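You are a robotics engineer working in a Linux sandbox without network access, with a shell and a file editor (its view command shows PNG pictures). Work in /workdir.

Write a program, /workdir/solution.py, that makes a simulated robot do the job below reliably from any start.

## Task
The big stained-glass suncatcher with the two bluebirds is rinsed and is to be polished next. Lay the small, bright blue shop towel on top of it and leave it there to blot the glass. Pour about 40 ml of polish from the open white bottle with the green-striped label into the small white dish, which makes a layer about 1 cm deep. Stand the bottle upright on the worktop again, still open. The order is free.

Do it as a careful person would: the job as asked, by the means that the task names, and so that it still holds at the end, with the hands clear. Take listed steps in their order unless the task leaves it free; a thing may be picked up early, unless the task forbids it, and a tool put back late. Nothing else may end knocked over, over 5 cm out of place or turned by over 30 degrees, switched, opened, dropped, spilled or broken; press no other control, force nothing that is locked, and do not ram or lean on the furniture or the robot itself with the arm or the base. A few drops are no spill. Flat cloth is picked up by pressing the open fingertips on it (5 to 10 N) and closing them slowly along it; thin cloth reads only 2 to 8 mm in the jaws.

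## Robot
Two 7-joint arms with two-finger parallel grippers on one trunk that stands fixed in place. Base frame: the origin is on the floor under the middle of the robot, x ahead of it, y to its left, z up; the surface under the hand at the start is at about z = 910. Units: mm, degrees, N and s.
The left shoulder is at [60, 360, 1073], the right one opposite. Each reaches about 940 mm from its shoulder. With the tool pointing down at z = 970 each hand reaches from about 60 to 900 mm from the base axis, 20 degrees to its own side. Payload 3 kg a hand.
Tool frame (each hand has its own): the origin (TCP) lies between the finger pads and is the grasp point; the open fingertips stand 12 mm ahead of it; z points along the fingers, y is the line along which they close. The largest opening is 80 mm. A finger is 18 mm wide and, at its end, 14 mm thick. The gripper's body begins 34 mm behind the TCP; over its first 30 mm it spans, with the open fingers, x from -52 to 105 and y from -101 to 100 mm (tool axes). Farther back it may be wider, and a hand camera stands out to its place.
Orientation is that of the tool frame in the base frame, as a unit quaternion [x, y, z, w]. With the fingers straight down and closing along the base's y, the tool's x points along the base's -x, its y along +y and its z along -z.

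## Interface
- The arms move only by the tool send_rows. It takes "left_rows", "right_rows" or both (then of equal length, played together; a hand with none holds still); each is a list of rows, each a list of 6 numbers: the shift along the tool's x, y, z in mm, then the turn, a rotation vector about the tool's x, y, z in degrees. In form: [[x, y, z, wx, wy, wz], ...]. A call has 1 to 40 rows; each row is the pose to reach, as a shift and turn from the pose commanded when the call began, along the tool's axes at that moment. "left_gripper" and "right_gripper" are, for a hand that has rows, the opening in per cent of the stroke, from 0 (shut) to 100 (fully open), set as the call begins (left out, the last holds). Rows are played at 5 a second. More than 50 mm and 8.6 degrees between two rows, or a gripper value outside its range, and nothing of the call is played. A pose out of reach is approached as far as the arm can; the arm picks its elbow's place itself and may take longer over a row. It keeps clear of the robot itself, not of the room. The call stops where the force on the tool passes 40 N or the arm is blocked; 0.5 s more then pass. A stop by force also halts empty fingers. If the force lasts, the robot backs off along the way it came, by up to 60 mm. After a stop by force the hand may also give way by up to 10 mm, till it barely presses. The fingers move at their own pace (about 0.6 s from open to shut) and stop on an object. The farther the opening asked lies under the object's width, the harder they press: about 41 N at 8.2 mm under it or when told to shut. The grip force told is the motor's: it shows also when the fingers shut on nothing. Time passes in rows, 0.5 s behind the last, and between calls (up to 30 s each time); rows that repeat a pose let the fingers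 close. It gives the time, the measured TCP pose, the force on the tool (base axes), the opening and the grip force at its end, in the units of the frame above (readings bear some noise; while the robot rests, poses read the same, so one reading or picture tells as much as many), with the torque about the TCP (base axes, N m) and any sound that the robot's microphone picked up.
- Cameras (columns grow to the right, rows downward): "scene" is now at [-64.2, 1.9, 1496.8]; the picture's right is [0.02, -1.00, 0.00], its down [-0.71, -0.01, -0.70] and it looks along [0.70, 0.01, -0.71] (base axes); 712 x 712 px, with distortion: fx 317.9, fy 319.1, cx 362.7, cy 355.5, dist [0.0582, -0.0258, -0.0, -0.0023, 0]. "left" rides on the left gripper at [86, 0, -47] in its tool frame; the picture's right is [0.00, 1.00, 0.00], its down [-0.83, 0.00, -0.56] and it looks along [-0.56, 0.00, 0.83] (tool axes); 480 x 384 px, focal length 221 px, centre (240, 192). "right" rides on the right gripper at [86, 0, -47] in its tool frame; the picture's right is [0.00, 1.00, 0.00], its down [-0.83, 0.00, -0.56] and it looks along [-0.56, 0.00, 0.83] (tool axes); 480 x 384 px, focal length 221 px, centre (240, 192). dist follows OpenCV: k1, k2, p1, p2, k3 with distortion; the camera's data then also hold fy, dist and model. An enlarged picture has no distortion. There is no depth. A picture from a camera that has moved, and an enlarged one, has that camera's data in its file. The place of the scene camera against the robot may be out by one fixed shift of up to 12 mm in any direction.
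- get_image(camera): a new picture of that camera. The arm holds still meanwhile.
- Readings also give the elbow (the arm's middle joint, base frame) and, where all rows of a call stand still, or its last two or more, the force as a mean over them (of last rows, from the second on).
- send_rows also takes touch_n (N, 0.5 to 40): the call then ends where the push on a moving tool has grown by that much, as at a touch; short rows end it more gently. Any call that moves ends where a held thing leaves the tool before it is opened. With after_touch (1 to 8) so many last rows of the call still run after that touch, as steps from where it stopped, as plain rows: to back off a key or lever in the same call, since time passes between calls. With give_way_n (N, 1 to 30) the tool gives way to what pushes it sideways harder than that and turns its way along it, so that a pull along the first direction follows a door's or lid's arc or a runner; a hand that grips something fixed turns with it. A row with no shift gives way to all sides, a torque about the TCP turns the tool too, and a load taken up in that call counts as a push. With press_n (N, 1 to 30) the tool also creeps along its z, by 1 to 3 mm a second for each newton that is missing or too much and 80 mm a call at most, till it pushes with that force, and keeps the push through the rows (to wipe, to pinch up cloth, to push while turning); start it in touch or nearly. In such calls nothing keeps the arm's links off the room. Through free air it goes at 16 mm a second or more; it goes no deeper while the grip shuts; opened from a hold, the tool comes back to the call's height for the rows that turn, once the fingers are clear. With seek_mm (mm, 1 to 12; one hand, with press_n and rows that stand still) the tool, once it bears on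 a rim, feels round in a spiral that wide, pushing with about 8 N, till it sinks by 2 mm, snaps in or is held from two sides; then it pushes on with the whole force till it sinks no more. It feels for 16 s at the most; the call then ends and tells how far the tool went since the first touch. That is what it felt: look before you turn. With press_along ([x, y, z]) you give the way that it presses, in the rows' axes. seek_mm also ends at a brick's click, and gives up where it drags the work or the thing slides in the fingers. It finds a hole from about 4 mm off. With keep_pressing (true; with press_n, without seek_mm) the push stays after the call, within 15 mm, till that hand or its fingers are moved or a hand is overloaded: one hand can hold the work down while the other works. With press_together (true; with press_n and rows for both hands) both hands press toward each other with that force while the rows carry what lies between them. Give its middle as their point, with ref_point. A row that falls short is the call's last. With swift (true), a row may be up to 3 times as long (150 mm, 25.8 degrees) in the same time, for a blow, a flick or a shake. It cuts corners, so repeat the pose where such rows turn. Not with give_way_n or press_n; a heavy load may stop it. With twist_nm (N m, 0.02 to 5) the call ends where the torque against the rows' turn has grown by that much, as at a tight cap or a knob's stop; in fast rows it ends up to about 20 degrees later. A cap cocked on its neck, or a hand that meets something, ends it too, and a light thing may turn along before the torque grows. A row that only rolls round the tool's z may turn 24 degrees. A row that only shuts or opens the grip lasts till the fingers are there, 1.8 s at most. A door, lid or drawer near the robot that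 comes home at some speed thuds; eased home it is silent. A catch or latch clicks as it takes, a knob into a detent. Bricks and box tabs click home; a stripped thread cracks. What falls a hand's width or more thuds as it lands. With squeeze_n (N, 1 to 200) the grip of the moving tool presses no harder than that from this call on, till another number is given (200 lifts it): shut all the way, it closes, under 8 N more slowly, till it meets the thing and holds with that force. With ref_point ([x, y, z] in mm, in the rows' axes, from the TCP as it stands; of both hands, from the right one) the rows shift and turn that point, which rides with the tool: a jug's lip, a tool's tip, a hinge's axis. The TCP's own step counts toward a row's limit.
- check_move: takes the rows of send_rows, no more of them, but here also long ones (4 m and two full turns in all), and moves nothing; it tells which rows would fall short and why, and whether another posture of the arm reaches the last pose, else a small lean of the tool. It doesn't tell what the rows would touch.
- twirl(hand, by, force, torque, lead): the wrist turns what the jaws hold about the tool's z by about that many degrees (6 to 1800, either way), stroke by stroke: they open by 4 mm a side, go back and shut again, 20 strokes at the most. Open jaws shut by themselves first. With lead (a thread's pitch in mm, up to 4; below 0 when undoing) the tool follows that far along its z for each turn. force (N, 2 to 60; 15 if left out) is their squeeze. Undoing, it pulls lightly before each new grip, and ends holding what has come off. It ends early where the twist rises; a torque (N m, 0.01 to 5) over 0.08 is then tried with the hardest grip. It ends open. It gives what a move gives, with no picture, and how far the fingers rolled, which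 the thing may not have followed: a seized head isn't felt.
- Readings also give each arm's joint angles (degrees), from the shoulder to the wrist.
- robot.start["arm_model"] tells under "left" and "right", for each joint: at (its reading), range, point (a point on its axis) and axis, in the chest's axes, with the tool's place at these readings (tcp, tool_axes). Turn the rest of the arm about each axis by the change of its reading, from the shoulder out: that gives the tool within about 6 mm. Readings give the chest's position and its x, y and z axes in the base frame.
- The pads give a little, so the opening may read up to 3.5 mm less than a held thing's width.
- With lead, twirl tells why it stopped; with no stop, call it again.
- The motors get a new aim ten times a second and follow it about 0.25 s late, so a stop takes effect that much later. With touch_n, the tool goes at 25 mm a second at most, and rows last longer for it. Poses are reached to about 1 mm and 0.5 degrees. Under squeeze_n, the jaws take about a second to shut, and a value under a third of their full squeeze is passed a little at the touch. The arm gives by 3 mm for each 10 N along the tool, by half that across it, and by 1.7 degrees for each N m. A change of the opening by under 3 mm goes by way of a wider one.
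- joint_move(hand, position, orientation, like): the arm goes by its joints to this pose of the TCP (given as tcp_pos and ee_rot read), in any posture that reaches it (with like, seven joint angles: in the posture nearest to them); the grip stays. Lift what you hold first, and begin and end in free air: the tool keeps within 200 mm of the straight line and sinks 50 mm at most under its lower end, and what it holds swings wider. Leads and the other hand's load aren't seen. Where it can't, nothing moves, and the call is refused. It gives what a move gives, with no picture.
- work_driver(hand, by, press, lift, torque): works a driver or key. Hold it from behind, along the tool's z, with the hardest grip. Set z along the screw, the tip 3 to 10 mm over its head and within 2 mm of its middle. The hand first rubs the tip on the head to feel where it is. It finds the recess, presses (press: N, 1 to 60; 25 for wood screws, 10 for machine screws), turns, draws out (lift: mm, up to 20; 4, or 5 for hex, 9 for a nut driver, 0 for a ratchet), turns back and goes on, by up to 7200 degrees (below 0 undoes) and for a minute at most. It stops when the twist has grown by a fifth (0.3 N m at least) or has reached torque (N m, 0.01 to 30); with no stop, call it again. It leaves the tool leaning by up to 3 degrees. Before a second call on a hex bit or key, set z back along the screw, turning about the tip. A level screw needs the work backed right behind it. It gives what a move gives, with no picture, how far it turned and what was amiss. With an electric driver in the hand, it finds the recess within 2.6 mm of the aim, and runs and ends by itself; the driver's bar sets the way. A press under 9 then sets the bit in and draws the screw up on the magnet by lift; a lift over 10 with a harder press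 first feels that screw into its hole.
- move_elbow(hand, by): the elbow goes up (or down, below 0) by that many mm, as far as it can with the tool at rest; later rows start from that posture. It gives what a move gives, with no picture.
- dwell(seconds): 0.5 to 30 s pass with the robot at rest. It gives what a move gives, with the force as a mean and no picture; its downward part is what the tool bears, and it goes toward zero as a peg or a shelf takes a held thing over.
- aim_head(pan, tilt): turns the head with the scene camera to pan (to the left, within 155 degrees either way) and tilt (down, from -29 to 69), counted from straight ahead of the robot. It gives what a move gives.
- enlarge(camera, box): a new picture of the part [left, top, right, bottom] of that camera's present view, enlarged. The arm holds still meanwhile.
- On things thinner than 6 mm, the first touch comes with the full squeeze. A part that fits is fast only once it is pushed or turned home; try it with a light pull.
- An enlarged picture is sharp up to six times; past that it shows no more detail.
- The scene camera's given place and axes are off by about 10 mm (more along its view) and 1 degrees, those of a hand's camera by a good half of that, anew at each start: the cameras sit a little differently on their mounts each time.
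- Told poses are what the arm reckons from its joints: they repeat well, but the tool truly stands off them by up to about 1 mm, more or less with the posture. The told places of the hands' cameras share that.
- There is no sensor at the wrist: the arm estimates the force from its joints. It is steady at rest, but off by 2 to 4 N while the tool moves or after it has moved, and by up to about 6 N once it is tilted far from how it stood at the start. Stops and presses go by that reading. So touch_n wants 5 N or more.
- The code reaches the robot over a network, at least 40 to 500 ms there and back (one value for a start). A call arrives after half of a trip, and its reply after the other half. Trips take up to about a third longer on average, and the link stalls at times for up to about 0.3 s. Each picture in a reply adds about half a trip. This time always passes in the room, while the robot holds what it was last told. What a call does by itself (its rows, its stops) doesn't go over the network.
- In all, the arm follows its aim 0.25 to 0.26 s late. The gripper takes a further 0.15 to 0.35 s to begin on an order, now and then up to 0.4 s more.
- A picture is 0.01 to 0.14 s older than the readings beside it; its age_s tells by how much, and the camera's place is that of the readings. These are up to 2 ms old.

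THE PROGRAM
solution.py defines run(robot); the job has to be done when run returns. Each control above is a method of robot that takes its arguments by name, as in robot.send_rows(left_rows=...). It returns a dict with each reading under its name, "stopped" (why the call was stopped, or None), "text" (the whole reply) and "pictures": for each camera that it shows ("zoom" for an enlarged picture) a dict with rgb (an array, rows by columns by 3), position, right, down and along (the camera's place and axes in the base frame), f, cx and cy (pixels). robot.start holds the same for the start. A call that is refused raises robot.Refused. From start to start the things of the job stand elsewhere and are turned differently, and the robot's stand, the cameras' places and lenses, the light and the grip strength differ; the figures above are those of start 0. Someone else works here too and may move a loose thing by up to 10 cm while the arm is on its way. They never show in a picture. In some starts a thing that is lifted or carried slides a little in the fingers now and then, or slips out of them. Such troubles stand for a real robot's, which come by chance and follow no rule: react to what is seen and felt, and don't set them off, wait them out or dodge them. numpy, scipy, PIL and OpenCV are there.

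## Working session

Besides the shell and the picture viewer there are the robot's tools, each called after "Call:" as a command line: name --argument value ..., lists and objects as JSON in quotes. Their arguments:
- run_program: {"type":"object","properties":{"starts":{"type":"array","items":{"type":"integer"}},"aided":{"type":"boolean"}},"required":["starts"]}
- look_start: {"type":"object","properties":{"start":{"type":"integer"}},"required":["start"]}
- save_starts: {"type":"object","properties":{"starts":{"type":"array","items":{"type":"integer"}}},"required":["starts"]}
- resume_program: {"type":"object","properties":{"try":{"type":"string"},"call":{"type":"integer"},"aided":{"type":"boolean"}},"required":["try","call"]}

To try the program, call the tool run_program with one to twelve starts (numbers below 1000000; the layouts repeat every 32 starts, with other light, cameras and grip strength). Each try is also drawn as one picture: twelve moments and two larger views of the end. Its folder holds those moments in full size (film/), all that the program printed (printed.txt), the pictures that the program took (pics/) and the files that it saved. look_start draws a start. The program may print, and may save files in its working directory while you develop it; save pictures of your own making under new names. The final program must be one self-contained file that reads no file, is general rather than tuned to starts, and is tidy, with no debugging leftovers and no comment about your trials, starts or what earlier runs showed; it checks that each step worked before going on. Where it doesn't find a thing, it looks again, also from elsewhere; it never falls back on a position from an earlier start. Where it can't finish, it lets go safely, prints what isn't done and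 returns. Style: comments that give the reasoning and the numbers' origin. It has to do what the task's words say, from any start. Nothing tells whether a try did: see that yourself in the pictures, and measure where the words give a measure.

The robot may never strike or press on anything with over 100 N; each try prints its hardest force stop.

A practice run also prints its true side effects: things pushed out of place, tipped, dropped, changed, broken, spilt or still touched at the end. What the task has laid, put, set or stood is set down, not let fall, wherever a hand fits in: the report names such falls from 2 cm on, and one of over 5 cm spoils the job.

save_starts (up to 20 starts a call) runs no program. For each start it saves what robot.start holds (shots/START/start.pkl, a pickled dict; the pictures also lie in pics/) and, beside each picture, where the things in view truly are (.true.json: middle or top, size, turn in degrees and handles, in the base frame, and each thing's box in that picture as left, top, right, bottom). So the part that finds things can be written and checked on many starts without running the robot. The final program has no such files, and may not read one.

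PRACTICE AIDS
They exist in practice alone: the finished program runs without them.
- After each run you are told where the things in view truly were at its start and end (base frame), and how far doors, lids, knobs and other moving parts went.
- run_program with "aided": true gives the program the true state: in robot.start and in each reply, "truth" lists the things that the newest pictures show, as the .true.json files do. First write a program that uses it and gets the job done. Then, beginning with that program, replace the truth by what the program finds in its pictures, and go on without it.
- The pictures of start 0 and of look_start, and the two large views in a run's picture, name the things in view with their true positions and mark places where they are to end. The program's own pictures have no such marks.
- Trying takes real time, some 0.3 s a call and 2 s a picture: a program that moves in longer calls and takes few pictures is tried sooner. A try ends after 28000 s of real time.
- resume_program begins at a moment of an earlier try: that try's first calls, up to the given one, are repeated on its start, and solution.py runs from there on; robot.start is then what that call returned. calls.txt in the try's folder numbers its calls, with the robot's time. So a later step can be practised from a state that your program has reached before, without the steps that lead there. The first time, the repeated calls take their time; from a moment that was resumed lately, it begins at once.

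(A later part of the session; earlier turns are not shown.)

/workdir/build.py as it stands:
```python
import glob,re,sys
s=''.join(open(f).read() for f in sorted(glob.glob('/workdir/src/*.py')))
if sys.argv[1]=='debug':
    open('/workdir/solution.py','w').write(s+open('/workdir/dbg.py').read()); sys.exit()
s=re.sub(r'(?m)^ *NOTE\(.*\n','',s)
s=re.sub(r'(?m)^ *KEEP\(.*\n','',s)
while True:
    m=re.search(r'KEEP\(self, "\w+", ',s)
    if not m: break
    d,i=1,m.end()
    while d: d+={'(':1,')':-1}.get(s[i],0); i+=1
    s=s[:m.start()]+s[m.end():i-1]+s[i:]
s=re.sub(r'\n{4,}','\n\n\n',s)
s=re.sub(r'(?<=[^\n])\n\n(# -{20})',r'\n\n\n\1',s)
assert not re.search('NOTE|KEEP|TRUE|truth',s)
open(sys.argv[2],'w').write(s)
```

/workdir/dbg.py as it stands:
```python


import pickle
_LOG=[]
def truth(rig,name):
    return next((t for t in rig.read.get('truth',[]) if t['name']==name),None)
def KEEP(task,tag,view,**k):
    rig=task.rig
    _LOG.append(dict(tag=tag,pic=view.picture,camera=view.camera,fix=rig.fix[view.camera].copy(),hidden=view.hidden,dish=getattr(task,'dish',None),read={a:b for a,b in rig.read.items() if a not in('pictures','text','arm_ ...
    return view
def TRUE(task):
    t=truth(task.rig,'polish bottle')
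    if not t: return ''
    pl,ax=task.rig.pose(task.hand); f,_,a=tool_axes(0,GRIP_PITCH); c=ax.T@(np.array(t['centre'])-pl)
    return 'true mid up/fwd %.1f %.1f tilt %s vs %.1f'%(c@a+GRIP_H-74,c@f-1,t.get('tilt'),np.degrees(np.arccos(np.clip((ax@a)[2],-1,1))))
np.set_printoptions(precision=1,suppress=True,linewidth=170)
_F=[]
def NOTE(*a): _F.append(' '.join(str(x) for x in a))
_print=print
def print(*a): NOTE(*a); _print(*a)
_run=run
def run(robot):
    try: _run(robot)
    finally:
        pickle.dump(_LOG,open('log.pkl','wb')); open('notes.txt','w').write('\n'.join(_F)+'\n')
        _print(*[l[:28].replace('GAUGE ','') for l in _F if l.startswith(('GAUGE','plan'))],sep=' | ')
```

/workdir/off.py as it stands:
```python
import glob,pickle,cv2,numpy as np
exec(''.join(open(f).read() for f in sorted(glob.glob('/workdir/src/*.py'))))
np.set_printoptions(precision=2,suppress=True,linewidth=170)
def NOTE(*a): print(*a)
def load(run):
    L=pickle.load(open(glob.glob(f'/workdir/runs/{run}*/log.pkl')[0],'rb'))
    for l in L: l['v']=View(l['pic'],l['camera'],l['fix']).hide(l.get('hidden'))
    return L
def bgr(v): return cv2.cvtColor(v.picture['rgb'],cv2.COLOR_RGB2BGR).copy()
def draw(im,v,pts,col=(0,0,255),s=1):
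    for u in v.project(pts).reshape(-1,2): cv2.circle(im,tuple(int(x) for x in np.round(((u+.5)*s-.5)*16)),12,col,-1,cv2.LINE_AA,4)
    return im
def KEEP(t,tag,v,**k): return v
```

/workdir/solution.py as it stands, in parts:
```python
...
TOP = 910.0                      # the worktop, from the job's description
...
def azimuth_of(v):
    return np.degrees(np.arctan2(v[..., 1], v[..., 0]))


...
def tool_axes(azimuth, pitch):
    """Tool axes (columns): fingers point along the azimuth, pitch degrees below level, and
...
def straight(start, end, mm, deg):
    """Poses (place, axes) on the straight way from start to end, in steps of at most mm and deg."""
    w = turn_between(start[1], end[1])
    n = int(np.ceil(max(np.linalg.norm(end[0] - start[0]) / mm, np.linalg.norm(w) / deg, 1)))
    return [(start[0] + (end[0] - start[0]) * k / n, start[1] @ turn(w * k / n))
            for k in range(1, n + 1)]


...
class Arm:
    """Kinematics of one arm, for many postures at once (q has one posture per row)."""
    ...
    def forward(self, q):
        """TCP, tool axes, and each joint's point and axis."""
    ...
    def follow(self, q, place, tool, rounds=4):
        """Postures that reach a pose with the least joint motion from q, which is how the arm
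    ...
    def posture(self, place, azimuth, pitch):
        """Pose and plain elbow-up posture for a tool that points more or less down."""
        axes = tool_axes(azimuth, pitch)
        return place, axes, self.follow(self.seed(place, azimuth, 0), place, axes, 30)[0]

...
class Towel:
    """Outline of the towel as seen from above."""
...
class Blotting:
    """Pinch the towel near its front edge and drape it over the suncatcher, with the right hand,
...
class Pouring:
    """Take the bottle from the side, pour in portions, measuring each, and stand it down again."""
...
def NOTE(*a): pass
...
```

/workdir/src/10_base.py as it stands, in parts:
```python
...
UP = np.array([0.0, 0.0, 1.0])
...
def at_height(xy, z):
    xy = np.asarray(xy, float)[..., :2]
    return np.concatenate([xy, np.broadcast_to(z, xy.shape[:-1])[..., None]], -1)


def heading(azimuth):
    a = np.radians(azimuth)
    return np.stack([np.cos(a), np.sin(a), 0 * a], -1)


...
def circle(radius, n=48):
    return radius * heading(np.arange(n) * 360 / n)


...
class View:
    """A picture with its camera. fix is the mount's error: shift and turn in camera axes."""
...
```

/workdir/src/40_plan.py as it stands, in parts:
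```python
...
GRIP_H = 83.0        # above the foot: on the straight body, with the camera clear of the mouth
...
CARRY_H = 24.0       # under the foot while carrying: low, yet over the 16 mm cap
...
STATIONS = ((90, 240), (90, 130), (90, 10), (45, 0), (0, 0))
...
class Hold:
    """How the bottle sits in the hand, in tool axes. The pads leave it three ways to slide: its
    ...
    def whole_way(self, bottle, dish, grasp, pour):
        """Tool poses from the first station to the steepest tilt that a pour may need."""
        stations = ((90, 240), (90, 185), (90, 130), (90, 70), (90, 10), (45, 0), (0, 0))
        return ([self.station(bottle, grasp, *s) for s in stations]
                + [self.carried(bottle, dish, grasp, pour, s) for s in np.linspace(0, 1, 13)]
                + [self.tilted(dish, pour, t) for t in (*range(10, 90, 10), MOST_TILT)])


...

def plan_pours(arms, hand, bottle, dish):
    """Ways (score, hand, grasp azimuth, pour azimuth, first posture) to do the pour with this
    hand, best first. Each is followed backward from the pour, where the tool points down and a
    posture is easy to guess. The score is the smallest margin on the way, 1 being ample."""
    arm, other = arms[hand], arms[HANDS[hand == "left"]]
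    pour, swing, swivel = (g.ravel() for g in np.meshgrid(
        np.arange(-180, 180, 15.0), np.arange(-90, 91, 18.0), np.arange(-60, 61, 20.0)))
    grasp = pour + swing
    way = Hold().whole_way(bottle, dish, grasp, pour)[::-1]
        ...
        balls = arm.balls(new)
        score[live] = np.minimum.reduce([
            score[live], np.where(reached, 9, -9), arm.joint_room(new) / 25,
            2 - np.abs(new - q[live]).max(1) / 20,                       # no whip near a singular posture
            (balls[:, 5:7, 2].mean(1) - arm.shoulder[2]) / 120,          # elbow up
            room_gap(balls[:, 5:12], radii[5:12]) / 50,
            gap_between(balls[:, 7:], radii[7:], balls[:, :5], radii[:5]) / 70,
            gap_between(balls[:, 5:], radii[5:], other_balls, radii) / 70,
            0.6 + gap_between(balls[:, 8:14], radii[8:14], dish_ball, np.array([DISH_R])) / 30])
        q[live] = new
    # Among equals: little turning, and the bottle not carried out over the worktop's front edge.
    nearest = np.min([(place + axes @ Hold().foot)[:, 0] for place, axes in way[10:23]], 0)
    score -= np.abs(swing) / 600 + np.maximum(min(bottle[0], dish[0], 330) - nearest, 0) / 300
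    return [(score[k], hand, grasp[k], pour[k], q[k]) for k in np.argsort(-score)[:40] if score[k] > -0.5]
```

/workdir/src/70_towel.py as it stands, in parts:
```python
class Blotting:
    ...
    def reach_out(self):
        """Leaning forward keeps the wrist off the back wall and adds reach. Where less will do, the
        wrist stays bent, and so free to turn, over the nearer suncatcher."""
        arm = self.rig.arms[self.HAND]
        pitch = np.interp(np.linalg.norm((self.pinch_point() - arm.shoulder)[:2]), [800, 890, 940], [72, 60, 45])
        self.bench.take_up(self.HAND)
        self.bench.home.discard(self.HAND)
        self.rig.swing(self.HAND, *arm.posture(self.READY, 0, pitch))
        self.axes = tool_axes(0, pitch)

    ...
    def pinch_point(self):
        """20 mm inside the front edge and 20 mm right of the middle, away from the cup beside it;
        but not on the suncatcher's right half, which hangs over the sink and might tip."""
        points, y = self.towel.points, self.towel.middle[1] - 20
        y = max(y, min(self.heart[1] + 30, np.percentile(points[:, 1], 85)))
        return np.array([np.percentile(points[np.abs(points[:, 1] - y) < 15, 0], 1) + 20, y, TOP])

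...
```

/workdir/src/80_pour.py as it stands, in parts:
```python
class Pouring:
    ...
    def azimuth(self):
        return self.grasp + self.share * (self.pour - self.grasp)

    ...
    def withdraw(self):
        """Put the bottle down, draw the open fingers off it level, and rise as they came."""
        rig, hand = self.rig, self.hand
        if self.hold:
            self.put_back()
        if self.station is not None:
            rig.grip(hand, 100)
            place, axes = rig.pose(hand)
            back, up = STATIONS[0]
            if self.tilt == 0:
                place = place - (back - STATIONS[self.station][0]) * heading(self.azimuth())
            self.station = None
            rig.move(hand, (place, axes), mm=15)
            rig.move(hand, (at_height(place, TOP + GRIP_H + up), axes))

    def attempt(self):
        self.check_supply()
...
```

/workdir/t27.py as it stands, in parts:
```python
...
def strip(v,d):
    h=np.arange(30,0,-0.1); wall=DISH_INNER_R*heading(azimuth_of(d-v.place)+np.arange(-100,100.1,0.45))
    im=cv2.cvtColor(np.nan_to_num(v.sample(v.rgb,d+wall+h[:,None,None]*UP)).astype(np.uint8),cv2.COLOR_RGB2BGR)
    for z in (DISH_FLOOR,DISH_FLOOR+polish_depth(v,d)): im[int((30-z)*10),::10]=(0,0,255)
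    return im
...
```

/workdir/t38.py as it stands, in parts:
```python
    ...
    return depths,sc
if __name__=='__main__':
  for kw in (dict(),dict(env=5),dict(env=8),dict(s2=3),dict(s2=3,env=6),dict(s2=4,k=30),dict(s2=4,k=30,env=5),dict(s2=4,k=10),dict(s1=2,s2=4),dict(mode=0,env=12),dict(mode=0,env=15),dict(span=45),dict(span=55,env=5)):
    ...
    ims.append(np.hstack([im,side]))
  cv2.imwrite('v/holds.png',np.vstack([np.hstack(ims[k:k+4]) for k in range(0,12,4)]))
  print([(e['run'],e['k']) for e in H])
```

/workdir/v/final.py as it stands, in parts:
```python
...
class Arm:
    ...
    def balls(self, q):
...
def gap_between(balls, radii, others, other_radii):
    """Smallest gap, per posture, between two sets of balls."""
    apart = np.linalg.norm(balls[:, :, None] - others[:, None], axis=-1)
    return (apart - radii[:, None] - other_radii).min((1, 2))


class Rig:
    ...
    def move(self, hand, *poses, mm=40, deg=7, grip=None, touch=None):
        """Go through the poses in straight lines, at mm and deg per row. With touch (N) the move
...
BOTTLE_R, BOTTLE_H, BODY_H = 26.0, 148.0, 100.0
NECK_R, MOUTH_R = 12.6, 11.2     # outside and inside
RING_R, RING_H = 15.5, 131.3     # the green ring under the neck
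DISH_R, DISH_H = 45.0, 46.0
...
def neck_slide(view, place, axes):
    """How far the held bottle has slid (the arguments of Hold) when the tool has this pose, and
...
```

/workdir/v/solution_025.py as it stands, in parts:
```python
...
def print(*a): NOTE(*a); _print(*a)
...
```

```bash
cd /workdir && cp v/solution_025.py solution.py && cat t21.py && cat > t40.py <<'EOF'
from off import *
import json,collections
S=pickle.load(open('shots/0/start.pkl','rb')); arm=Arm(S,'right'); print(arm.shoulder,arm.low,arm.high)
C=collections.defaultdict(list)
for k in range(32):
    fs=glob.glob(f'shots/{k}/pics/*.true.json')
    for f in fs:
        T=json.load(open(f)); T=T if isinstance(T,list) else T.get('things',T)
        t=[t for t in T if t['name']=='shop towel']
        if t: C[tuple(np.round(np.array(t[0]['centre'][:2])/5)*5)].append(k); break
for c,ks in C.items():
    p=np.array([c[0]-46,c[1]-20,TOP+6]); out=[]
    for pitch in (72,66,60,56,52,48,44):
        _,_,q=arm.posture(np.array([500.,-170,1230]),0,pitch)
        for pl,ax in straight((np.array([500.,-170,1230]),tool_axes(0,pitch)),(p,tool_axes(0,pitch)),40,7): q,ok=arm.follow(q,pl,ax,6)
        tcp,tool,pts,_=arm.forward(q)
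        out.append('%d:%.0f/%.0f%s'%(pitch,q[0,3],np.linalg.norm(pts[0,5]-pts[0,1]),'' if ok[0] else 'x'))
    print(np.array(c),ks,round(np.linalg.norm((p-arm.shoulder)[:2])),' '.join(out))
print(np.linalg.norm(tcp-pts[0,5]),pts[0])
EOF
python t40.py
```

```text
from off import *
import json
np.set_printoptions(precision=0,suppress=True,linewidth=150)
for s in range(32):
    st=pickle.load(open(f'shots/{s}/start.pkl','rb')); T={t['name']:t for t in json.load(open(f'shots/{s}/pics/000_scene.true.json'))['things']}
    B=at_height(T['polish bottle']['centre'],TOP);D=at_height(T['polish dish']['centre'],TOP); edge=T['granite worktop']['top'][0]-352.5
    arms={h:Arm(st,h) for h in HANDS}
    p=max((p for h in HANDS for p in plan_pours(arms,h,B,D)),key=lambda p:p[0])
    h=Hold(); F=np.array([ (lambda pa: pa[0]+pa[1]@h.foot)(h.carried(B,D,p[2],p[3],np.array(x))) for x in np.linspace(0,1,21)])
    pl,ax=h.tilted(D,p[3],30); f30=pl+ax@h.foot
    print(s,'B',B[:2]-[edge,0],'D',D[:2]-[edge,0],'%.2f'%p[0],p[1],p[2],p[3],'min',F[:,0].min()-edge,'end',round(F[-1,0]-edge),'len %.0f'%np.linalg.norm(np.diff(F,axis=0),axis=1).sum())
[  59.9 -359.8 1072.9] [-164.  -99. -164.    6. -164.  -33. -209.] [164.  99. 164. 174. 164. 179. 119.]
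[910. -15.] [0, 6, 8, 9, 11, 12, 13, 15, 18, 21, 22, 23] 867 72:33/718x 66:47/709 60:56/695 56:60/689 52:63/684 48:64/681 44:65/681
[860. -65.] [1, 25, 26, 27, 28, 31] 803 72:74/659 66:80/644 60:84/632 56:86/627 52:86/625 48:86/627 44:85/629
[860. -15.] [2, 3, 5, 10, 19, 30] 821 72:66/679 66:72/664 60:77/652 56:79/647 52:80/644 48:80/644 44:80/644
[910.  35.] [4, 17] 887 72:39/715x 66:12/714x 60:37/716 56:46/709 52:51/704 48:53/700 44:55/698
[ 910. -115.] [7, 14] 835 72:60/690 66:68/674 60:74/660 56:76/654 52:78/650 48:78/650 44:77/653
[860.  35.] [16] 842 72:53/701 66:62/687 60:67/675 56:70/669 52:72/665 48:72/664 44:73/663
[ 860. -165.] [20] 774 72:85/628 66:90/612 60:94/599 56:96/594 52:96/594 48:94/600 44:92/608
[910. -65.] [24, 29] 850 72:49/706 66:60/690 60:67/677 56:70/670 52:71/666 48:72/665 44:72/665
224.87045689004316 [[  59.9  -359.8  1072.9 ]
 [  59.9  -359.8  1072.9 ]
 [ 316.38 -330.96 1255.26]
 [ 359.19 -302.75 1190.61]
 [ 696.32 -168.72 1040.27]
 [ 696.32 -168.72 1040.27]
 [ 792.1   -85.    985.5 ]]
```

```bash
cd /workdir && python t21.py > v/plans_old.txt & cd /workdir && sleep 3 && python - <<'EOF'
def sub(p,a,b):
    s=open(p).read(); assert s.count(a)==1,(p,a); open(p,'w').write(s.replace(a,b))
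sub('src/70_towel.py','''        pitch = np.interp(np.linalg.norm((self.pinch_point() - arm.shoulder)[:2]), [800, 890, 940], [72, 60, 45])
''','''        # The wrist is 225 mm behind the TCP, and the arm is stretched with it 720 mm from the
        # shoulder. Flatter than 52 degrees, the gripper's body comes within 10 mm of the worktop.
        pitches = np.arange(52, 73, 2.0)
        wrists = self.pinch_point() - 225 * tool_axes(0, pitches)[..., 2]
        pitch = max(pitches[np.linalg.norm(wrists - arm.shoulder, axis=1) < 695], default=pitches[0])
''')
sub('src/40_plan.py','''def plan_pours(arms''','''def dish_gap(place, axes, dish):
    """Gap from the dish to the gripper's body, a ball of 52 mm that reaches below the rim when the
    bottle stands. It may have to be stood down anywhere, so the hand is taken as lowered."""
    body = place - 47 * axes[..., 2] - dish
    beside = np.linalg.norm(body[..., :2], axis=-1) - DISH_R
    above = np.maximum(body[..., 2] - CARRY_H, GRIP_H + 12) - DISH_H
    return np.hypot(np.maximum(beside, 0), above) - 52


def plan_pours(arms''')
sub('src/40_plan.py','''            0.6 + gap_between(balls[:, 8:14], radii[8:14], dish_ball, np.array([DISH_R])) / 30])''',
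'''            dish_gap(place[live], axes[live], dish) / 12,
            0.6 + gap_between(balls[:, 8:14], radii[8:14], dish_ball, np.array([DISH_R])) / 30])''')
sub('src/80_pour.py','''        """Put the bottle down, draw the open fingers off it level, and rise as they came."""''',
'''        """Put the bottle down, draw the open fingers off it level, and rise as they came. They
        first go up by 10 mm, which takes the gripper's body over the height of the dish's rim."""''')
sub('src/80_pour.py','''            back, up = STATIONS[0]
            if self.tilt == 0:
                place = place - (back - STATIONS[self.station][0]) * heading(self.azimuth())
            self.station = None
            rig.move(hand, (place, axes), mm=15)
            rig.move(hand, (at_height(place, TOP + GRIP_H + up), axes))
''','''            back, up = STATIONS[0]
            lifted = clear = place + 10 * UP
            if self.tilt == 0:
                clear = lifted - (back - STATIONS[self.station][0]) * heading(self.azimuth())
            self.station = None
            rig.move(hand, (lifted, axes), (clear, axes), mm=15)
            rig.move(hand, (at_height(clear, TOP + GRIP_H + up), axes))
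''')
EOF
python t21.py > v/plans_new.txt; wait; python - <<'EOF'
import re
for a,b in zip(open('/workdir/v/plans_old.txt'),open('/workdir/v/plans_new.txt')):
    if a!=b: print(a.strip(),'=>',b[b.index(']',b.index('D'))+1:].strip())
print([b.split(']')[2].split()[0] for b in open('/workdir/v/plans_new.txt')])
EOF
```

```text
0 B [128. 330.] D [146. 234.] 1.04 right 99.0 135.0 min 127.5 end 211 len 235 => 0.82 left -135.0 -135.0 min 127.5 end 211 len 91
1 B [ 50. -32.] D [ 70. 283.] 0.83 right 165.0 165.0 min 49.5 end 159 len 311 => 0.82 right 165.0 165.0 min 49.5 end 159 len 311
4 B [ 62. 167.] D [186. 682.] 1.20 left 105.0 105.0 min 62.5 end 209 len 451 => 0.82 left 105.0 105.0 min 62.5 end 209 len 451
5 B [142. 186.] D [168. 340.] 0.92 right 135.0 135.0 min 141.5 end 233 len 127 => 0.82 right 135.0 135.0 min 141.5 end 233 len 127
6 B [194. 107.] D [ 72. 244.] 1.14 right 114.0 150.0 min 151.17433714816843 end 151 len 101 => 0.79 right 117.0 135.0 min 136.55382386916244 end 137 len 92
8 B [46. -9.] D [ 44. 181.] 1.20 right 165.0 165.0 min 46.5 end 132 len 187 => 0.82 right 165.0 165.0 min 46.5 end 132 len 187
9 B [216. 253.] D [190. 368.] 1.03 left 120.0 120.0 min 215.5 end 236 len 41 => 0.82 left 120.0 120.0 min 215.5 end 236 len 41
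10 B [76. 65.] D [112. 350.] 0.86 right 150.0 150.0 min 75.5 end 191 len 266 => 0.82 right 150.0 150.0 min 75.5 end 191 len 266
11 B [178. 115.] D [112. 241.] 1.09 right 117.0 135.0 min 176.5538238691624 end 177 len 61 => 0.82 right 135.0 135.0 min 176.5538238691624 end 177 len 61
12 B [82. 59.] D [182. 319.] 0.96 left 102.0 120.0 min 82.5 end 229 len 232 => 0.82 left -120.0 -120.0 min 82.5 end 228 len 424
15 B [ 72. 141.] D [ 80. 321.] 0.97 right 150.0 150.0 min 72.5 end 160 len 160 => 0.82 right 150.0 150.0 min 72.5 end 160 len 160
17 B [142. 289.] D [164. 499.] 1.02 left 135.0 135.0 min 141.5 end 230 len 170 => 0.82 left 120.0 120.0 min 141.5 end 211 len 147
18 B [224. 219.] D [200. 369.] 1.06 left 102.0 120.0 min 223.5 end 245 len 74 => 0.82 left 120.0 120.0 min 223.5 end 245 len 74
20 B [38. -6.] D [158. 327.] 0.95 right 135.0 135.0 min 37.5 end 223 len 326 => 0.82 right 135.0 135.0 min 37.5 end 223 len 326
21 B [210. -10.] D [184. 360.] 0.99 left -120.0 -120.0 min 209.5 end 230 len 472 => 0.82 left -120.0 -120.0 min 209.5 end 230 len 472
25 B [222. 214.] D [ 90. 302.] 0.82 right 132.0 150.0 min 170.17433714816838 end 170 len 66 => 0.79 right 132.0 150.0 min 170.17433714816838 end 170 len 66
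29 B [130. 154.] D [78. 38.] 1.10 left -132.0 -150.0 min 130.5 end 158 len 75 => 0.82 left -120.0 -120.0 min 124.5 end 124 len 37
['0.82', '0.82', '0.64', '0.81', '0.82', '0.82', '0.79', '0.82', '0.82', '0.82', '0.82', '0.82', '0.82', '0.71', '0.60', '0.82', '0.73', '0.82', '0.82', '0.75', '0.82', '0.82', '0.82', '0.71', '0.75', '0.79', '0.73', '0.41', '0.80', '0.82', '0.06', '0.43']
```

```bash
cd /workdir && sed -i 's|dish_gap(place\[live\], axes\[live\], dish) / 12,|dish_gap(place[live], axes[live], dish) / 8,|' src/40_plan.py && python t21.py > v/plans_new.txt; python - <<'EOF'
import re
for a,b in zip(open('/workdir/v/plans_old.txt'),open('/workdir/v/plans_new.txt')):
    if a!=b: print(a.strip(),'=>',b[b.index(']',b.index('D'))+1:].strip())
print([b.split(']')[2].split()[0] for b in open('/workdir/v/plans_new.txt')])
EOF
grep -E "^(30|27|31|14|2) " v/plans_new.txt; cat > t41.py <<'EOF'
from off import *
import json
for s in range(32):
    T={t['name']:t for t in json.load(open(f'shots/{s}/pics/000_scene.true.json'))['things']}
    B=at_height(T['polish bottle']['centre'],TOP);D=at_height(T['polish dish']['centre'],TOP)
    g,p=[float(x) for x in open('v/plans_new.txt').read().split('\n')[s].split(']')[2].split()[2:4]]
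    w=Hold().whole_way(B,D,np.array(g),np.array(p))
    print(s,round(np.linalg.norm(B-D)),'%.0f'%min(dish_gap(*x,D) for x in w[:20]),end=' | ')
EOF
python t41.py
```

```text
0 B [128. 330.] D [146. 234.] 1.04 right 99.0 135.0 min 127.5 end 211 len 235 => 0.89 left -135.0 -135.0 min 127.5 end 211 len 91
['0.89', '0.83', '0.64', '0.81', '1.20', '0.92', '1.14', '0.82', '1.20', '1.03', '0.86', '1.09', '0.96', '0.71', '0.60', '0.97', '0.73', '1.02', '1.06', '0.75', '0.95', '0.99', '0.82', '0.71', '0.75', '0.82', '0.73', '0.41', '0.80', '1.10', '0.06', '0.43']
2 B [ 68. 161.] D [ 64. 304.] 0.64 right 150.0 150.0 min 68.5 end 144 len 123
14 B [98. -9.] D [ 36. 344.] 0.60 right 168.0 150.0 min 98.5 end 115 len 307
27 B [ 94. 130.] D [ 96. 513.] 0.41 left 165.0 165.0 min 93.5 end 185 len 371
30 B [ 68. 179.] D [ 76. 416.] 0.06 left 105.0 105.0 min 67.5 end 99 len 152
31 B [210.  26.] D [124. 465.] 0.43 left -120.0 -120.0 min 169.5 end 170 len 535
0 98 46 | 1 316 54 | 2 143 53 | 3 138 52 | 4 529 54 | 5 156 54 | 6 184 54 | 7 229 54 | 8 190 52 | 9 118 54 | 10 287 54 | 11 142 54 | 12 279 54 | 13 382 32 | 14 359 54 | 15 180 54 | 16 128 54 | 17 211 54 | 18 152 54 | 19 348 28 | 20 354 54 | 21 371 28 | 22 223 54 | 23 215 54 | 24 311 33 | 25 158 54 | 26 107 16 | 27 383 54 | 28 325 19 | 29 127 54 | 30 237 54 | 31 447 33 | 
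```

```bash
cd /workdir && python build.py debug && cat >> solution.py <<'EOF'

_R=[None]
_bd,_pd,_tk=Blotting.is_done,Pouring.is_done,Pouring.take
def _b(self):
    r=_bd(self)
    if not hasattr(self,'inj'):
        self.inj=1; _R[0]=np.random.default_rng(int(abs(self.rig.robot.start['right_tcp_pos'][0]*10)))
        a,b=_R[0].uniform(110,270),_R[0].uniform(0,360)
        self.towel=Towel(self.towel.points+95*heading(a),2.0); self.heart=self.heart+95*heading(b); NOTE('INJ towel/heart',round(a),round(b))
    return r
def _p(self):
    r=_pd(self)
    if not hasattr(self,'inj'):
        self.inj=1; a=azimuth_of(self.bottle-self.dish)+_R[0].uniform(-80,80); self.bottle=self.bottle+90*heading(a); NOTE('INJ bottle',round(a))
    elif self.inj==1:
        self.inj=2; a=azimuth_of(self.dish-self.bottle)+_R[0].uniform(-90,90); self.dish=self.dish+90*heading(a); NOTE('INJ dish',round(a))
    return r
Blotting.is_done,Pouring.is_done=_b,_p
EOF
python -c "import solution"
```

```text
(no output)
```

Call:
run_program --starts '[132,135,144,152]'

```text
start 132: the program ran to its end; ended at 497 s after 343 calls; force stops 0; side effects: none; picture: runs/027_start132/film.png
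truly, at the start (base frame, mm): shop towel middle [911.0, 36.0, 919.0], its own corners [[841.0, 114.0, 916.0], [846.0, -48.0, 922.0], [984.0, -27.0, 937.0], [981.0, 110.0, 925.0]], 82% lying open; bluebird suncatcher middle [713.0, -182.0, 923.0], turned -88.0 degrees; polish bottle middle [339.0, 167.0, 984.0], turned -2.0 degrees; polish dish middle [462.0, 682.0, 933.0], turned 160.0 degrees; granite worktop top [630.0, 622.0, 910.0], turned -90.0 degrees; heart suncatcher middle [593.0, 570.0, 912.0], turned -82.0 degrees; leaf suncatcher middle [619.0, 684.0, 912.0], turned -96.0 degrees; stained paper towel middle [690.0, 382.0, 911.0], its own corners [[554.0, 499.0, 910.0], [548.0, 272.0, 910.0], [826.0, 264.0, 911.0], [832.0, 492.0, 910.0]], 100% lying open; polish bottle cap middle [400.0, 50.0, 918.0], turned -90.0 degrees; star suncatcher middle [747.0, 573.0, 912.0], turned -76.0 degrees; supply unit drawer middle [514.0, 530.0, 788.0], slid to 0.0 (shut 0.0, open 475.0); stained paper towel middle [685.0, 145.0, 911.0], its own corners [[543.0, 255.0, 910.0], [549.0, 28.0, 911.0], [827.0, 35.0, 912.0], [821.0, 262.0, 911.0]], 100% lying open; fresh paper towel middle [877.0, -100.0, 1393.0], its own corners [[859.0, 13.0, 1289.0], [858.0, -213.0, 1289.0], [945.0, -213.0, 1446.0], [945.0, 13.0, 1446.0]], 42% lying open
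truly, at the end (base frame, mm): shop towel middle [704.0, -178.0, 934.0], its own corners [[622.0, -120.0, 943.0], [644.0, -250.0, 936.0], [783.0, -241.0, 927.0], [760.0, -97.0, 945.0]], 76% lying open; bluebird suncatcher middle [713.0, -182.0, 923.0], turned -88.0 degrees; polish bottle middle [345.0, 151.0, 984.0], turned 0.0 degrees; polish dish middle [462.0, 682.0, 933.0], turned 160.0 degrees; granite worktop top [630.0, 622.0, 910.0], turned -90.0 degrees; bottle cap middle [536.0, -708.0, 939.0], turned -152.0 degrees
truly, parts that move: supply unit drawer slides from 0 (shut) to 475 (open) mm: 0 at the start, 0 to 0 on the way, 0 at the end; towel unit drawer slides from 0 (shut) to 475 (open) mm: 0 at the start, 0 to 0 on the way, 0 at the end; mixer tap spout turns from 0 (shut) to 60 (open) degrees: 0 at the start, 0 to 0 on the way, 0 at the end; tap lever turns from 0 (shut) to 40 (open) degrees: 0 at the start, 0 to 0 on the way, 0 at the end
While pouring the polish and standing the bottle up again: the bottle is not where it was.
While pouring the polish and standing the bottle up again: the dish is not where it was.
The bottle slid in the fingers; gripping it anew.
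solution.py:1147: RuntimeWarning: invalid value encountered in scalar divide
  NOTE("ring", round((ring & before).sum() / before.sum(), 2))
The bottle slid in the fingers; gripping it anew.
Done: pouring the polish and standing the bottle up again
Done: laying the towel on the suncatcher
The dish holds about 41 ml.
plan 1.11 left 174.0 120.0 [ | plan 1.2 left 105.0 105.0 [  | plan 1.2 left 105.0 105.0 [  | 0.8 | at 82.0 True | 0.4 | at 82.0 True | 0.0 | at 82.0 True | 29.6 | at 83.4 True | 40.8

start 135: the program ran to its end; ended at 303 s after 236 calls; force stops 0; side effects: none; picture: runs/027_start135/film.png
truly, at the start (base frame, mm): shop towel middle [911.0, -114.0, 919.0], its own corners [[841.0, -36.0, 916.0], [846.0, -198.0, 922.0], [984.0, -176.0, 937.0], [981.0, -40.0, 925.0]], 82% lying open; bluebird suncatcher middle [713.0, -332.0, 923.0], turned -88.0 degrees; polish bottle middle [338.0, 108.0, 984.0], turned 153.0 degrees; polish dish middle [331.0, 337.0, 933.0], turned 180.0 degrees; granite worktop top [630.0, 473.0, 910.0], turned -90.0 degrees; heart suncatcher middle [593.0, 420.0, 912.0], turned -82.0 degrees; polish bottle cap middle [400.0, -100.0, 918.0], turned -90.0 degrees; stained paper towel middle [690.0, 232.0, 911.0], its own corners [[554.0, 350.0, 910.0], [548.0, 122.0, 910.0], [826.0, 114.0, 911.0], [832.0, 342.0, 910.0]], 100% lying open; leaf suncatcher middle [619.0, 535.0, 912.0], turned -96.0 degrees; fresh paper towel middle [877.0, -250.0, 1393.0], its own corners [[859.0, -137.0, 1289.0], [858.0, -363.0, 1289.0], [945.0, -363.0, 1446.0], [945.0, -137.0, 1446.0]], 42% lying open; star suncatcher middle [747.0, 423.0, 912.0], turned -76.0 degrees
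truly, at the end (base frame, mm): shop towel middle [710.0, -327.0, 934.0], its own corners [[633.0, -261.0, 946.0], [644.0, -396.0, 934.0], [784.0, -395.0, 928.0], [773.0, -252.0, 945.0]], 76% lying open; bluebird suncatcher middle [713.0, -332.0, 923.0], turned -88.0 degrees; polish bottle middle [337.0, 106.0, 984.0], turned 158.0 degrees; polish dish middle [331.0, 337.0, 933.0], turned 180.0 degrees; granite worktop top [630.0, 473.0, 910.0], turned -90.0 degrees; mixer tap spout middle [752.0, -525.0, 1188.0], turned to 0.0 degrees (shut 0.0, open 60.0)
truly, parts that move: mixer tap spout turns from 0 (shut) to 60 (open) degrees: 0 at the start, 0 to 0 on the way, 0 at the end; towel unit drawer slides from 0 (shut) to 475 (open) mm: 0 at the start, 0 to 0 on the way, 0 at the end; supply unit drawer slides from 0 (shut) to 475 (open) mm: 0 at the start, 0 to 0 on the way, 0 at the end; tap lever turns from 0 (shut) to 40 (open) degrees: 0 at the start, 0 to 0 on the way, 0 at the end
While pouring the polish and standing the bottle up again: the bottle is not where it was.
While pouring the polish and standing the bottle up again: the dish is not where it was.
Done: pouring the polish and standing the bottle up again
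Done: laying the towel on the suncatcher
The dish holds about 45 ml.
plan 0.82 right 150.0 150.0  | plan -0.03 left 105.0 105.0  | plan 0.82 right 150.0 150.0  | 0.4 | at 82.0 True | 0.4 | at 86.5 True | 45.2

start 144: the program ran to its end; ended at 614 s after 368 calls; force stops 0; side effects: none; picture: runs/027_start144/film.png
truly, at the start (base frame, mm): shop towel middle [861.0, 36.0, 919.0], its own corners [[791.0, 114.0, 916.0], [796.0, -48.0, 922.0], [934.0, -27.0, 937.0], [931.0, 110.0, 925.0]], 82% lying open; bluebird suncatcher middle [663.0, -182.0, 923.0], turned -88.0 degrees; polish bottle middle [427.0, 262.0, 984.0], turned -116.0 degrees; polish dish middle [304.0, 299.0, 933.0], turned -51.0 degrees; granite worktop top [580.0, 622.0, 910.0], turned -90.0 degrees; fresh paper towel middle [827.0, -100.0, 1393.0], its own corners [[809.0, 13.0, 1289.0], [808.0, -213.0, 1289.0], [895.0, -213.0, 1446.0], [895.0, 13.0, 1446.0]], 42% lying open; mixer tap spout middle [702.0, -375.0, 1188.0], turned to 0.0 degrees (shut 0.0, open 60.0); stained paper towel middle [640.0, 382.0, 911.0], its own corners [[504.0, 500.0, 910.0], [498.0, 272.0, 910.0], [776.0, 264.0, 911.0], [782.0, 492.0, 910.0]], 100% lying open; polish bottle cap middle [350.0, 50.0, 918.0], turned -90.0 degrees; heart suncatcher middle [543.0, 570.0, 912.0], turned -82.0 degrees; patina bottle cap middle [885.0, 354.0, 1053.0], turned -100.0 degrees; diamond suncatcher middle [923.0, 330.0, 1434.0], turned -90.0 degrees; stained paper towel middle [635.0, 145.0, 911.0], its own corners [[493.0, 255.0, 910.0], [499.0, 28.0, 911.0], [777.0, 35.0, 912.0], [771.0, 262.0, 911.0]], 100% lying open
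truly, at the end (base frame, mm): shop towel middle [638.0, -180.0, 941.0], its own corners [[557.0, -194.0, 969.0], [652.0, -267.0, 941.0], [686.0, -144.0, 991.0], [644.0, -104.0, 949.0]], 43% lying open; bluebird suncatcher middle [663.0, -182.0, 923.0], turned -88.0 degrees; polish bottle middle [427.0, 262.0, 984.0], turned -123.0 degrees; polish dish middle [304.0, 299.0, 933.0], turned -51.0 degrees; granite worktop top [580.0, 622.0, 910.0], turned -90.0 degrees; bottle cap middle [486.0, -708.0, 939.0], turned -152.0 degrees; mixer tap spout middle [702.0, -375.0, 1188.0], turned to 0.0 degrees (shut 0.0, open 60.0)
truly, parts that move: mixer tap spout turns from 0 (shut) to 60 (open) degrees: 0 at the start, 0 to 0 on the way, 0 at the end; towel unit drawer slides from 0 (shut) to 475 (open) mm: 0 at the start, 0 to 0 on the way, 0 at the end; tap lever turns from 0 (shut) to 40 (open) degrees: 0 at the start, 0 to 0 on the way, 0 at the end; supply unit drawer slides from 0 (shut) to 475 (open) mm: 0 at the start, 0 to 0 on the way, 0 at the end
While pouring the polish and standing the bottle up again: the bottle is not where it was.
The bottle slid in the fingers; gripping it anew.
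While pouring the polish and standing the bottle up again: the dish is not where it was.
The bottle slid in the fingers; gripping it anew.
Done: pouring the polish and standing the bottle up again
Done: laying the towel on the suncatcher
The dish holds about 42 ml.
plan 0.7 right 114.0 150.0 [ | plan 0.55 right -216.0 -180. | plan 0.73 right 132.0 150.0  | 0.0 | at 82.0 True | 0.8 | at 82.0 True | 11.2 | at 82.0 True | 10.8 | at 86.0 True | 16.8 | at 89.2 True | 42.4

start 152: the program ran to its end; ended at 384 s after 293 calls; force stops 0; side effects: none; picture: runs/027_start152/film.png
truly, at the start (base frame, mm): shop towel middle [911.0, -64.0, 919.0], its own corners [[841.0, 14.0, 916.0], [846.0, -148.0, 922.0], [984.0, -127.0, 937.0], [981.0, 10.0, 925.0]], 82% lying open; bluebird suncatcher middle [713.0, -282.0, 923.0], turned -88.0 degrees; polish bottle middle [498.0, 129.0, 984.0], turned -107.0 degrees; polish dish middle [414.0, 428.0, 933.0], turned 8.0 degrees; granite worktop top [630.0, 522.0, 910.0], turned -90.0 degrees; heart suncatcher middle [593.0, 470.0, 912.0], turned -82.0 degrees; polish bottle cap middle [400.0, -50.0, 918.0], turned -90.0 degrees; leaf suncatcher middle [619.0, 584.0, 912.0], turned -96.0 degrees; stained paper towel middle [690.0, 282.0, 911.0], its own corners [[554.0, 399.0, 910.0], [548.0, 172.0, 910.0], [826.0, 164.0, 911.0], [832.0, 392.0, 910.0]], 100% lying open; stained paper towel middle [685.0, 45.0, 911.0], its own corners [[543.0, 155.0, 910.0], [549.0, -72.0, 911.0], [827.0, -65.0, 912.0], [821.0, 162.0, 911.0]], 100% lying open; star suncatcher middle [747.0, 473.0, 912.0], turned -76.0 degrees; fresh paper towel middle [877.0, -200.0, 1393.0], its own corners [[858.0, -87.0, 1289.0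], [858.0, -313.0, 1289.0], [945.0, -313.0, 1446.0], [945.0, -87.0, 1446.0]], 42% lying open; supply unit drawer middle [514.0, 430.0, 788.0], slid to 0.0 (shut 0.0, open 475.0)
truly, at the end (base frame, mm): shop towel middle [710.0, -274.0, 933.0], its own corners [[631.0, -209.0, 943.0], [645.0, -344.0, 935.0], [785.0, -342.0, 929.0], [771.0, -196.0, 944.0]], 77% lying open; bluebird suncatcher middle [713.0, -282.0, 923.0], turned -88.0 degrees; polish bottle middle [498.0, 130.0, 984.0], turned -106.0 degrees; polish dish middle [414.0, 428.0, 933.0], turned 8.0 degrees; granite worktop top [630.0, 522.0, 910.0], turned -90.0 degrees; mixer tap spout middle [752.0, -475.0, 1188.0], turned to 0.0 degrees (shut 0.0, open 60.0)
truly, parts that move: supply unit drawer slides from 0 (shut) to 475 (open) mm: 0 at the start, 0 to 0 on the way, 0 at the end; mixer tap spout turns from 0 (shut) to 60 (open) degrees: 0 at the start, 0 to 0 on the way, 0 at the end; towel unit drawer slides from 0 (shut) to 475 (open) mm: 0 at the start, 0 to 0 on the way, 0 at the end; tap lever turns from 0 (shut) to 40 (open) degrees: 0 at the start, 0 to 0 on the way, 0 at the end; top tool unit drawer slides from 0 (shut) to 475 (open) mm: 0 at the start, 0 to 0 on the way, 0 at the end; light box power button slides from 0 (shut) to 2 (open) mm: -0 at the start, -0 to -0 on the way, -0 at the end
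While pouring the polish and standing the bottle up again: the bottle is not where it was.
While pouring the polish and standing the bottle up again: the dish is not where it was.
Done: pouring the polish and standing the bottle up again
Done: laying the towel on the suncatcher
The dish holds about 37 ml.
plan 0.75 left -105.0 -105.0 | plan 0.41 left -105.0 -105.0 | plan 0.75 left -120.0 -120.0 | 0.0 | at 82.0 True | 0.0 | at 86.5 True | 22.0 | at 89.0 True | 37.2
```

```bash
cd /workdir && echo == 144 && grep -E "^(INJ|done|towel|touch|pinch|heart|While lay)" runs/027_start144/notes.txt | cut -c1-70 | tr '\n' ';'; echo; echo == 132; grep -E "^(INJ d|slide|ring|GAUGE|down|last|The b|While)" runs/027_start132/notes.txt | cut -c1-50 | sed 's/slide //; s/ring /r/' | tr '\n' ';'; echo; echo == 135; grep -E "^(INJ d|slide|ring|GAUGE|down|last|The b|While)" runs/027_start135/notes.txt | cut -c1-50 | sed 's/slide //; s/ring /r/'| tr '\n' ';'
```

```text
== 144
done? [852.   35.6 925. ] 21516.0 [ 651.3 -182.4  925. ];INJ towel/heart 191 238;towel [819.   34.3 922. ] 9004.0;towel [863.6  35.8 922. ] 18724.0;touch [812.5  15.7 925.8];pinch 2.1;heart None;pinch 2.1;heart [ 652.  -179.9  925. ];done? [ 619.3 -266.4  925. ] 19208.0 [ 652.  -179.9  925. ];towel [ 608.8 -255.8  922. ] 21208.0;towel [ 608.6 -261.4  922. ] 19788.0;touch [ 556.6 -211.9  915.8];pinch 1.8;heart [ 652.2 -182.8  925. ];pinch 1.8;heart None;done? [ 689.3 -152.2  925. ] 16916.0 [ 652.2 -182.8  925. ];towel [ 680.  -145.6  922. ] 18604.0;towel [ 681.5 -141.9  922. ] 17820.0;towel [ 695.2 -145.4  922. ] 14344.0;touch [ 659.9 -152.3  940.9];pinch 2.4;heart [ 652.7 -182.9  925. ];pinch 2.4;heart None;done? [ 685.7 -191.4  925. ] 16528.0 [ 652.7 -182.9  925. ];INJ bottle 10;INJ dish 216;heart None;done? [ 685.9 -191.4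  925. ] 16516.0 [ 652.7 -182.9  925. ];
== 132
While pourthe polish and standing the bottle u;INJ dish 3;last look [339.  166.2 910. ] 0.8067046;[-1.   0.2 -0.2] 0.88 50.0 ;[-1.2  0.3 -0.1] 0.87 50.0 ;[-1.3  0.3 -0.1] 0.87 50.0 ;down 0.7 [0.2, 4.2, 0.2] ;While pourthe polish and standing the bottle u;last look [339.9 166.6 910. ] 0.7637282;[-0.3  0.3  0.3] 0.88 50.0 ;[-0.4  0.8  0.3] 0.88 50.0 ;[-0.4  0.3  0.3] 0.88 50.0 ;[-0.6  0.7  0.6] 0.86 50.0 ;[-0.3  0.3  0.4] 0.86 50.0 ;[-0.3  0.3  0.1] 0.87 50.0 ;[0.  0.9 0.7] 0.86 50.0 ;[-0.3  0.5  0.5] 0.86 50.0 ;[-0.5  0.9  0.3] 0.89 50.0 ;[-0.5  0.4  0.8] 0.85 50.0 ;GAUGE 0.8;r1.0;r1.0;r1.0;r1.0;r1.0;r1.0;r1.0;r1.0;GAUGE at 82.0 True;[ 0.1 -3.2 -6.3] 0.83 50.0 ;[ 0.3 -3.  -5.1] 0.81 50.0 ;The bottle slid in the fingers; gripping it anew.;down 0.4 [-0.6, 3.1, -0.4] ;last look [487.  591.7 910. ] 0.81988424;[0.7 0.3 0.3] 0.89 50.0 ;[0.4 0.5 0.3] 0.88 50.0 ;GAUGE 0.4;rnan;rnan;rnan;rnan;rnan;rnan;rnan;rnan;GAUGE at 82.0 True;[-26.7  -8.  -18.4] 0.43 50.0 ;[-26.6  -5.7 -18.8] 0.49 50.0 ;The bottle slid in the fingers; gripping it anew.;down 0.0 [0.0, 3.6, -0.3] ;last look [479.7 624.1 910. ] 0.8118181;[ 1.  -3.4  6.4] 0.87 50.0 ;[ 0.7 -3.1  6.2] 0.87 50.0 ;GAUGE 0.0;r0.99;r0.99;r1.0;r1.0;r1.0;r1.0;r1.0;r1.0;GAUGE at 82.0 True;[ 1.2 -3.1  6. ] 0.86 50.0 ;GAUGE 29.6;r0.99;r0.99;r1.0;r1.0;r1.0;r1.0;r1.0;r1.0;GAUGE at 83.4 True;[ 0.8 -3.3  6.2] 0.85 50.0 ;GAUGE 40.8;[ 0.6 -3.5  6.1] 0.88 50.0 ;[ 1.1 -3.5  6.4] 0.84 50.0 ;[ 0.8 -3.5  6. ] 0.84 50.0 ;[ 0.8 -3.3  6.6] 0.87 50.0 ;[ 0.9 -3.3  6.5] 0.86 50.0 ;[ 0.7 -3.6  5.7] 0.86 50.0 ;[ 0.9 -3.4  5.4] 0.86 50.0 ;[ 0.9 -3.3  6.5] 0.85 50.0 ;down -0.1 [0.9, 3.5, -0.4] ;
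== 135
While pourthe polish and standing the bottle u;INJ dish 118;last look [338.  106.9 910. ] 0.85719734;[ 0.7 -0.6 -0.2] 0.76 50.2 ;[ 0.6 -0.4 -0.3] 0.75 50.2 ;[ 0.4 -0.4 -0.2] 0.75 50.2 ;down 0.2 [-2.7, 1.8, 1.6] ;While pourthe polish and standing the bottle u;last look [337.  107.5 910. ] 0.8058751;[ 0.1 -0.3  0. ] 0.76 51.2 ;[ 0.2 -0.1  0.3] 0.75 51.2 ;[-2.8 -1.8 -1.3] 0.79 50.9 ;[-3.  -2.2 -1.6] 0.79 50.9 ;[-3.4 -2.3 -1.5] 0.76 50.9 ;[-2.6 -1.9 -1.3] 0.82 50.9 ;GAUGE 0.4;r0.99;r0.99;r0.99;r1.0;r1.0;r1.0;r0.99;r1.0;r1.0;r1.0;GAUGE at 82.0 True;[-2.7 -2.1 -1.5] 0.82 50.9 ;GAUGE 0.4;r0.99;r0.99;r0.98;r1.0;r0.99;r0.99;r0.99;r0.99;r0.99;r0.99;GAUGE at 86.5 True;[-3.2  1.4  2.4] 0.79 50.6 ;GAUGE 45.2;[-3.1  1.4  2.5] 0.74 50.6 ;[-3.1  1.2  2.6] 0.75 50.6 ;[-3.2  1.3  2.8] 0.79 50.6 ;[-2.8  1.1  3.1] 0.74 50.6 ;down -0.1 [-1.3, 0.6, -1.4] ;
```

View /workdir/runs/027_start144/film.png

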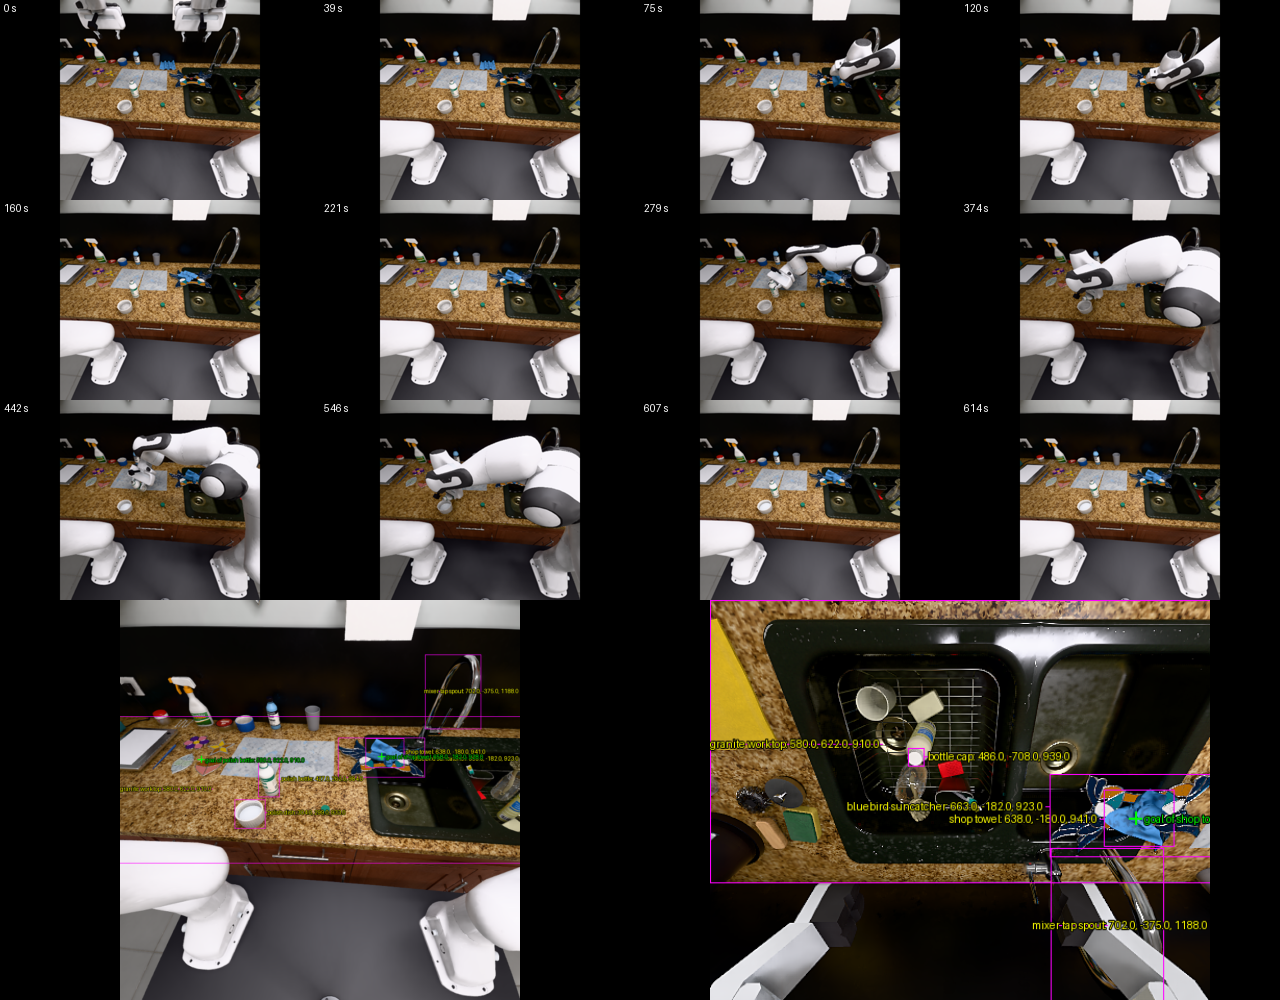

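```bash
cd /workdir && cat > t42.py <<'EOF'
from off import *
import off
off.NOTE=lambda *a:None
def pose(e,h): return np.array(e['read'][h+'_tcp_pos']),Rotation.from_quat(e['read'][h+'_ee_rot']).as_matrix()
def raw(e): return View(e['pic'],e['camera'],e['fix'])
if __name__=='__main__':
  L=load('027_start132'); idx=[i for i,e in enumerate(L) if e['tag'] in('hold','below')]
  sel=[i for i in idx if i>[j for j,e in enumerate(L) if e['tag']=='below'][0]][:9]
  ims=[]
  for i in sel:
    e=L[i]; v=raw(e); pl,ax=pose(e,e['camera']); s,f=neck_slide(v,pl,ax); h=Hold(*s)
    im=cv2.resize(bgr(v),None,fx=2,fy=2,interpolation=cv2.INTER_CUBIC)
    for r,z in ((MOUTH_R,BOTTLE_H),(RING_R,RING_H),(BOTTLE_R,BODY_H)):
        draw(im,v,pl+(h.foot+r*circle(1,24)@[h.front,[0,1,0],h.axis]+z*h.axis)@ax.T,s=2)
    im=im[130:630,280:680].copy(); cv2.putText(im,'%s %s %.2f'%(e['tag'],np.round(s,1),f),(2,16),0,0.55,(0,255,255),2); ims.append(im)
  ims=ims[1:9]
  cv2.imwrite('v/holds.png',np.vstack([np.hstack(ims[k:k+4]) for k in (0,4)]))
EOF
python t42.py
```

```text
(no output)
```

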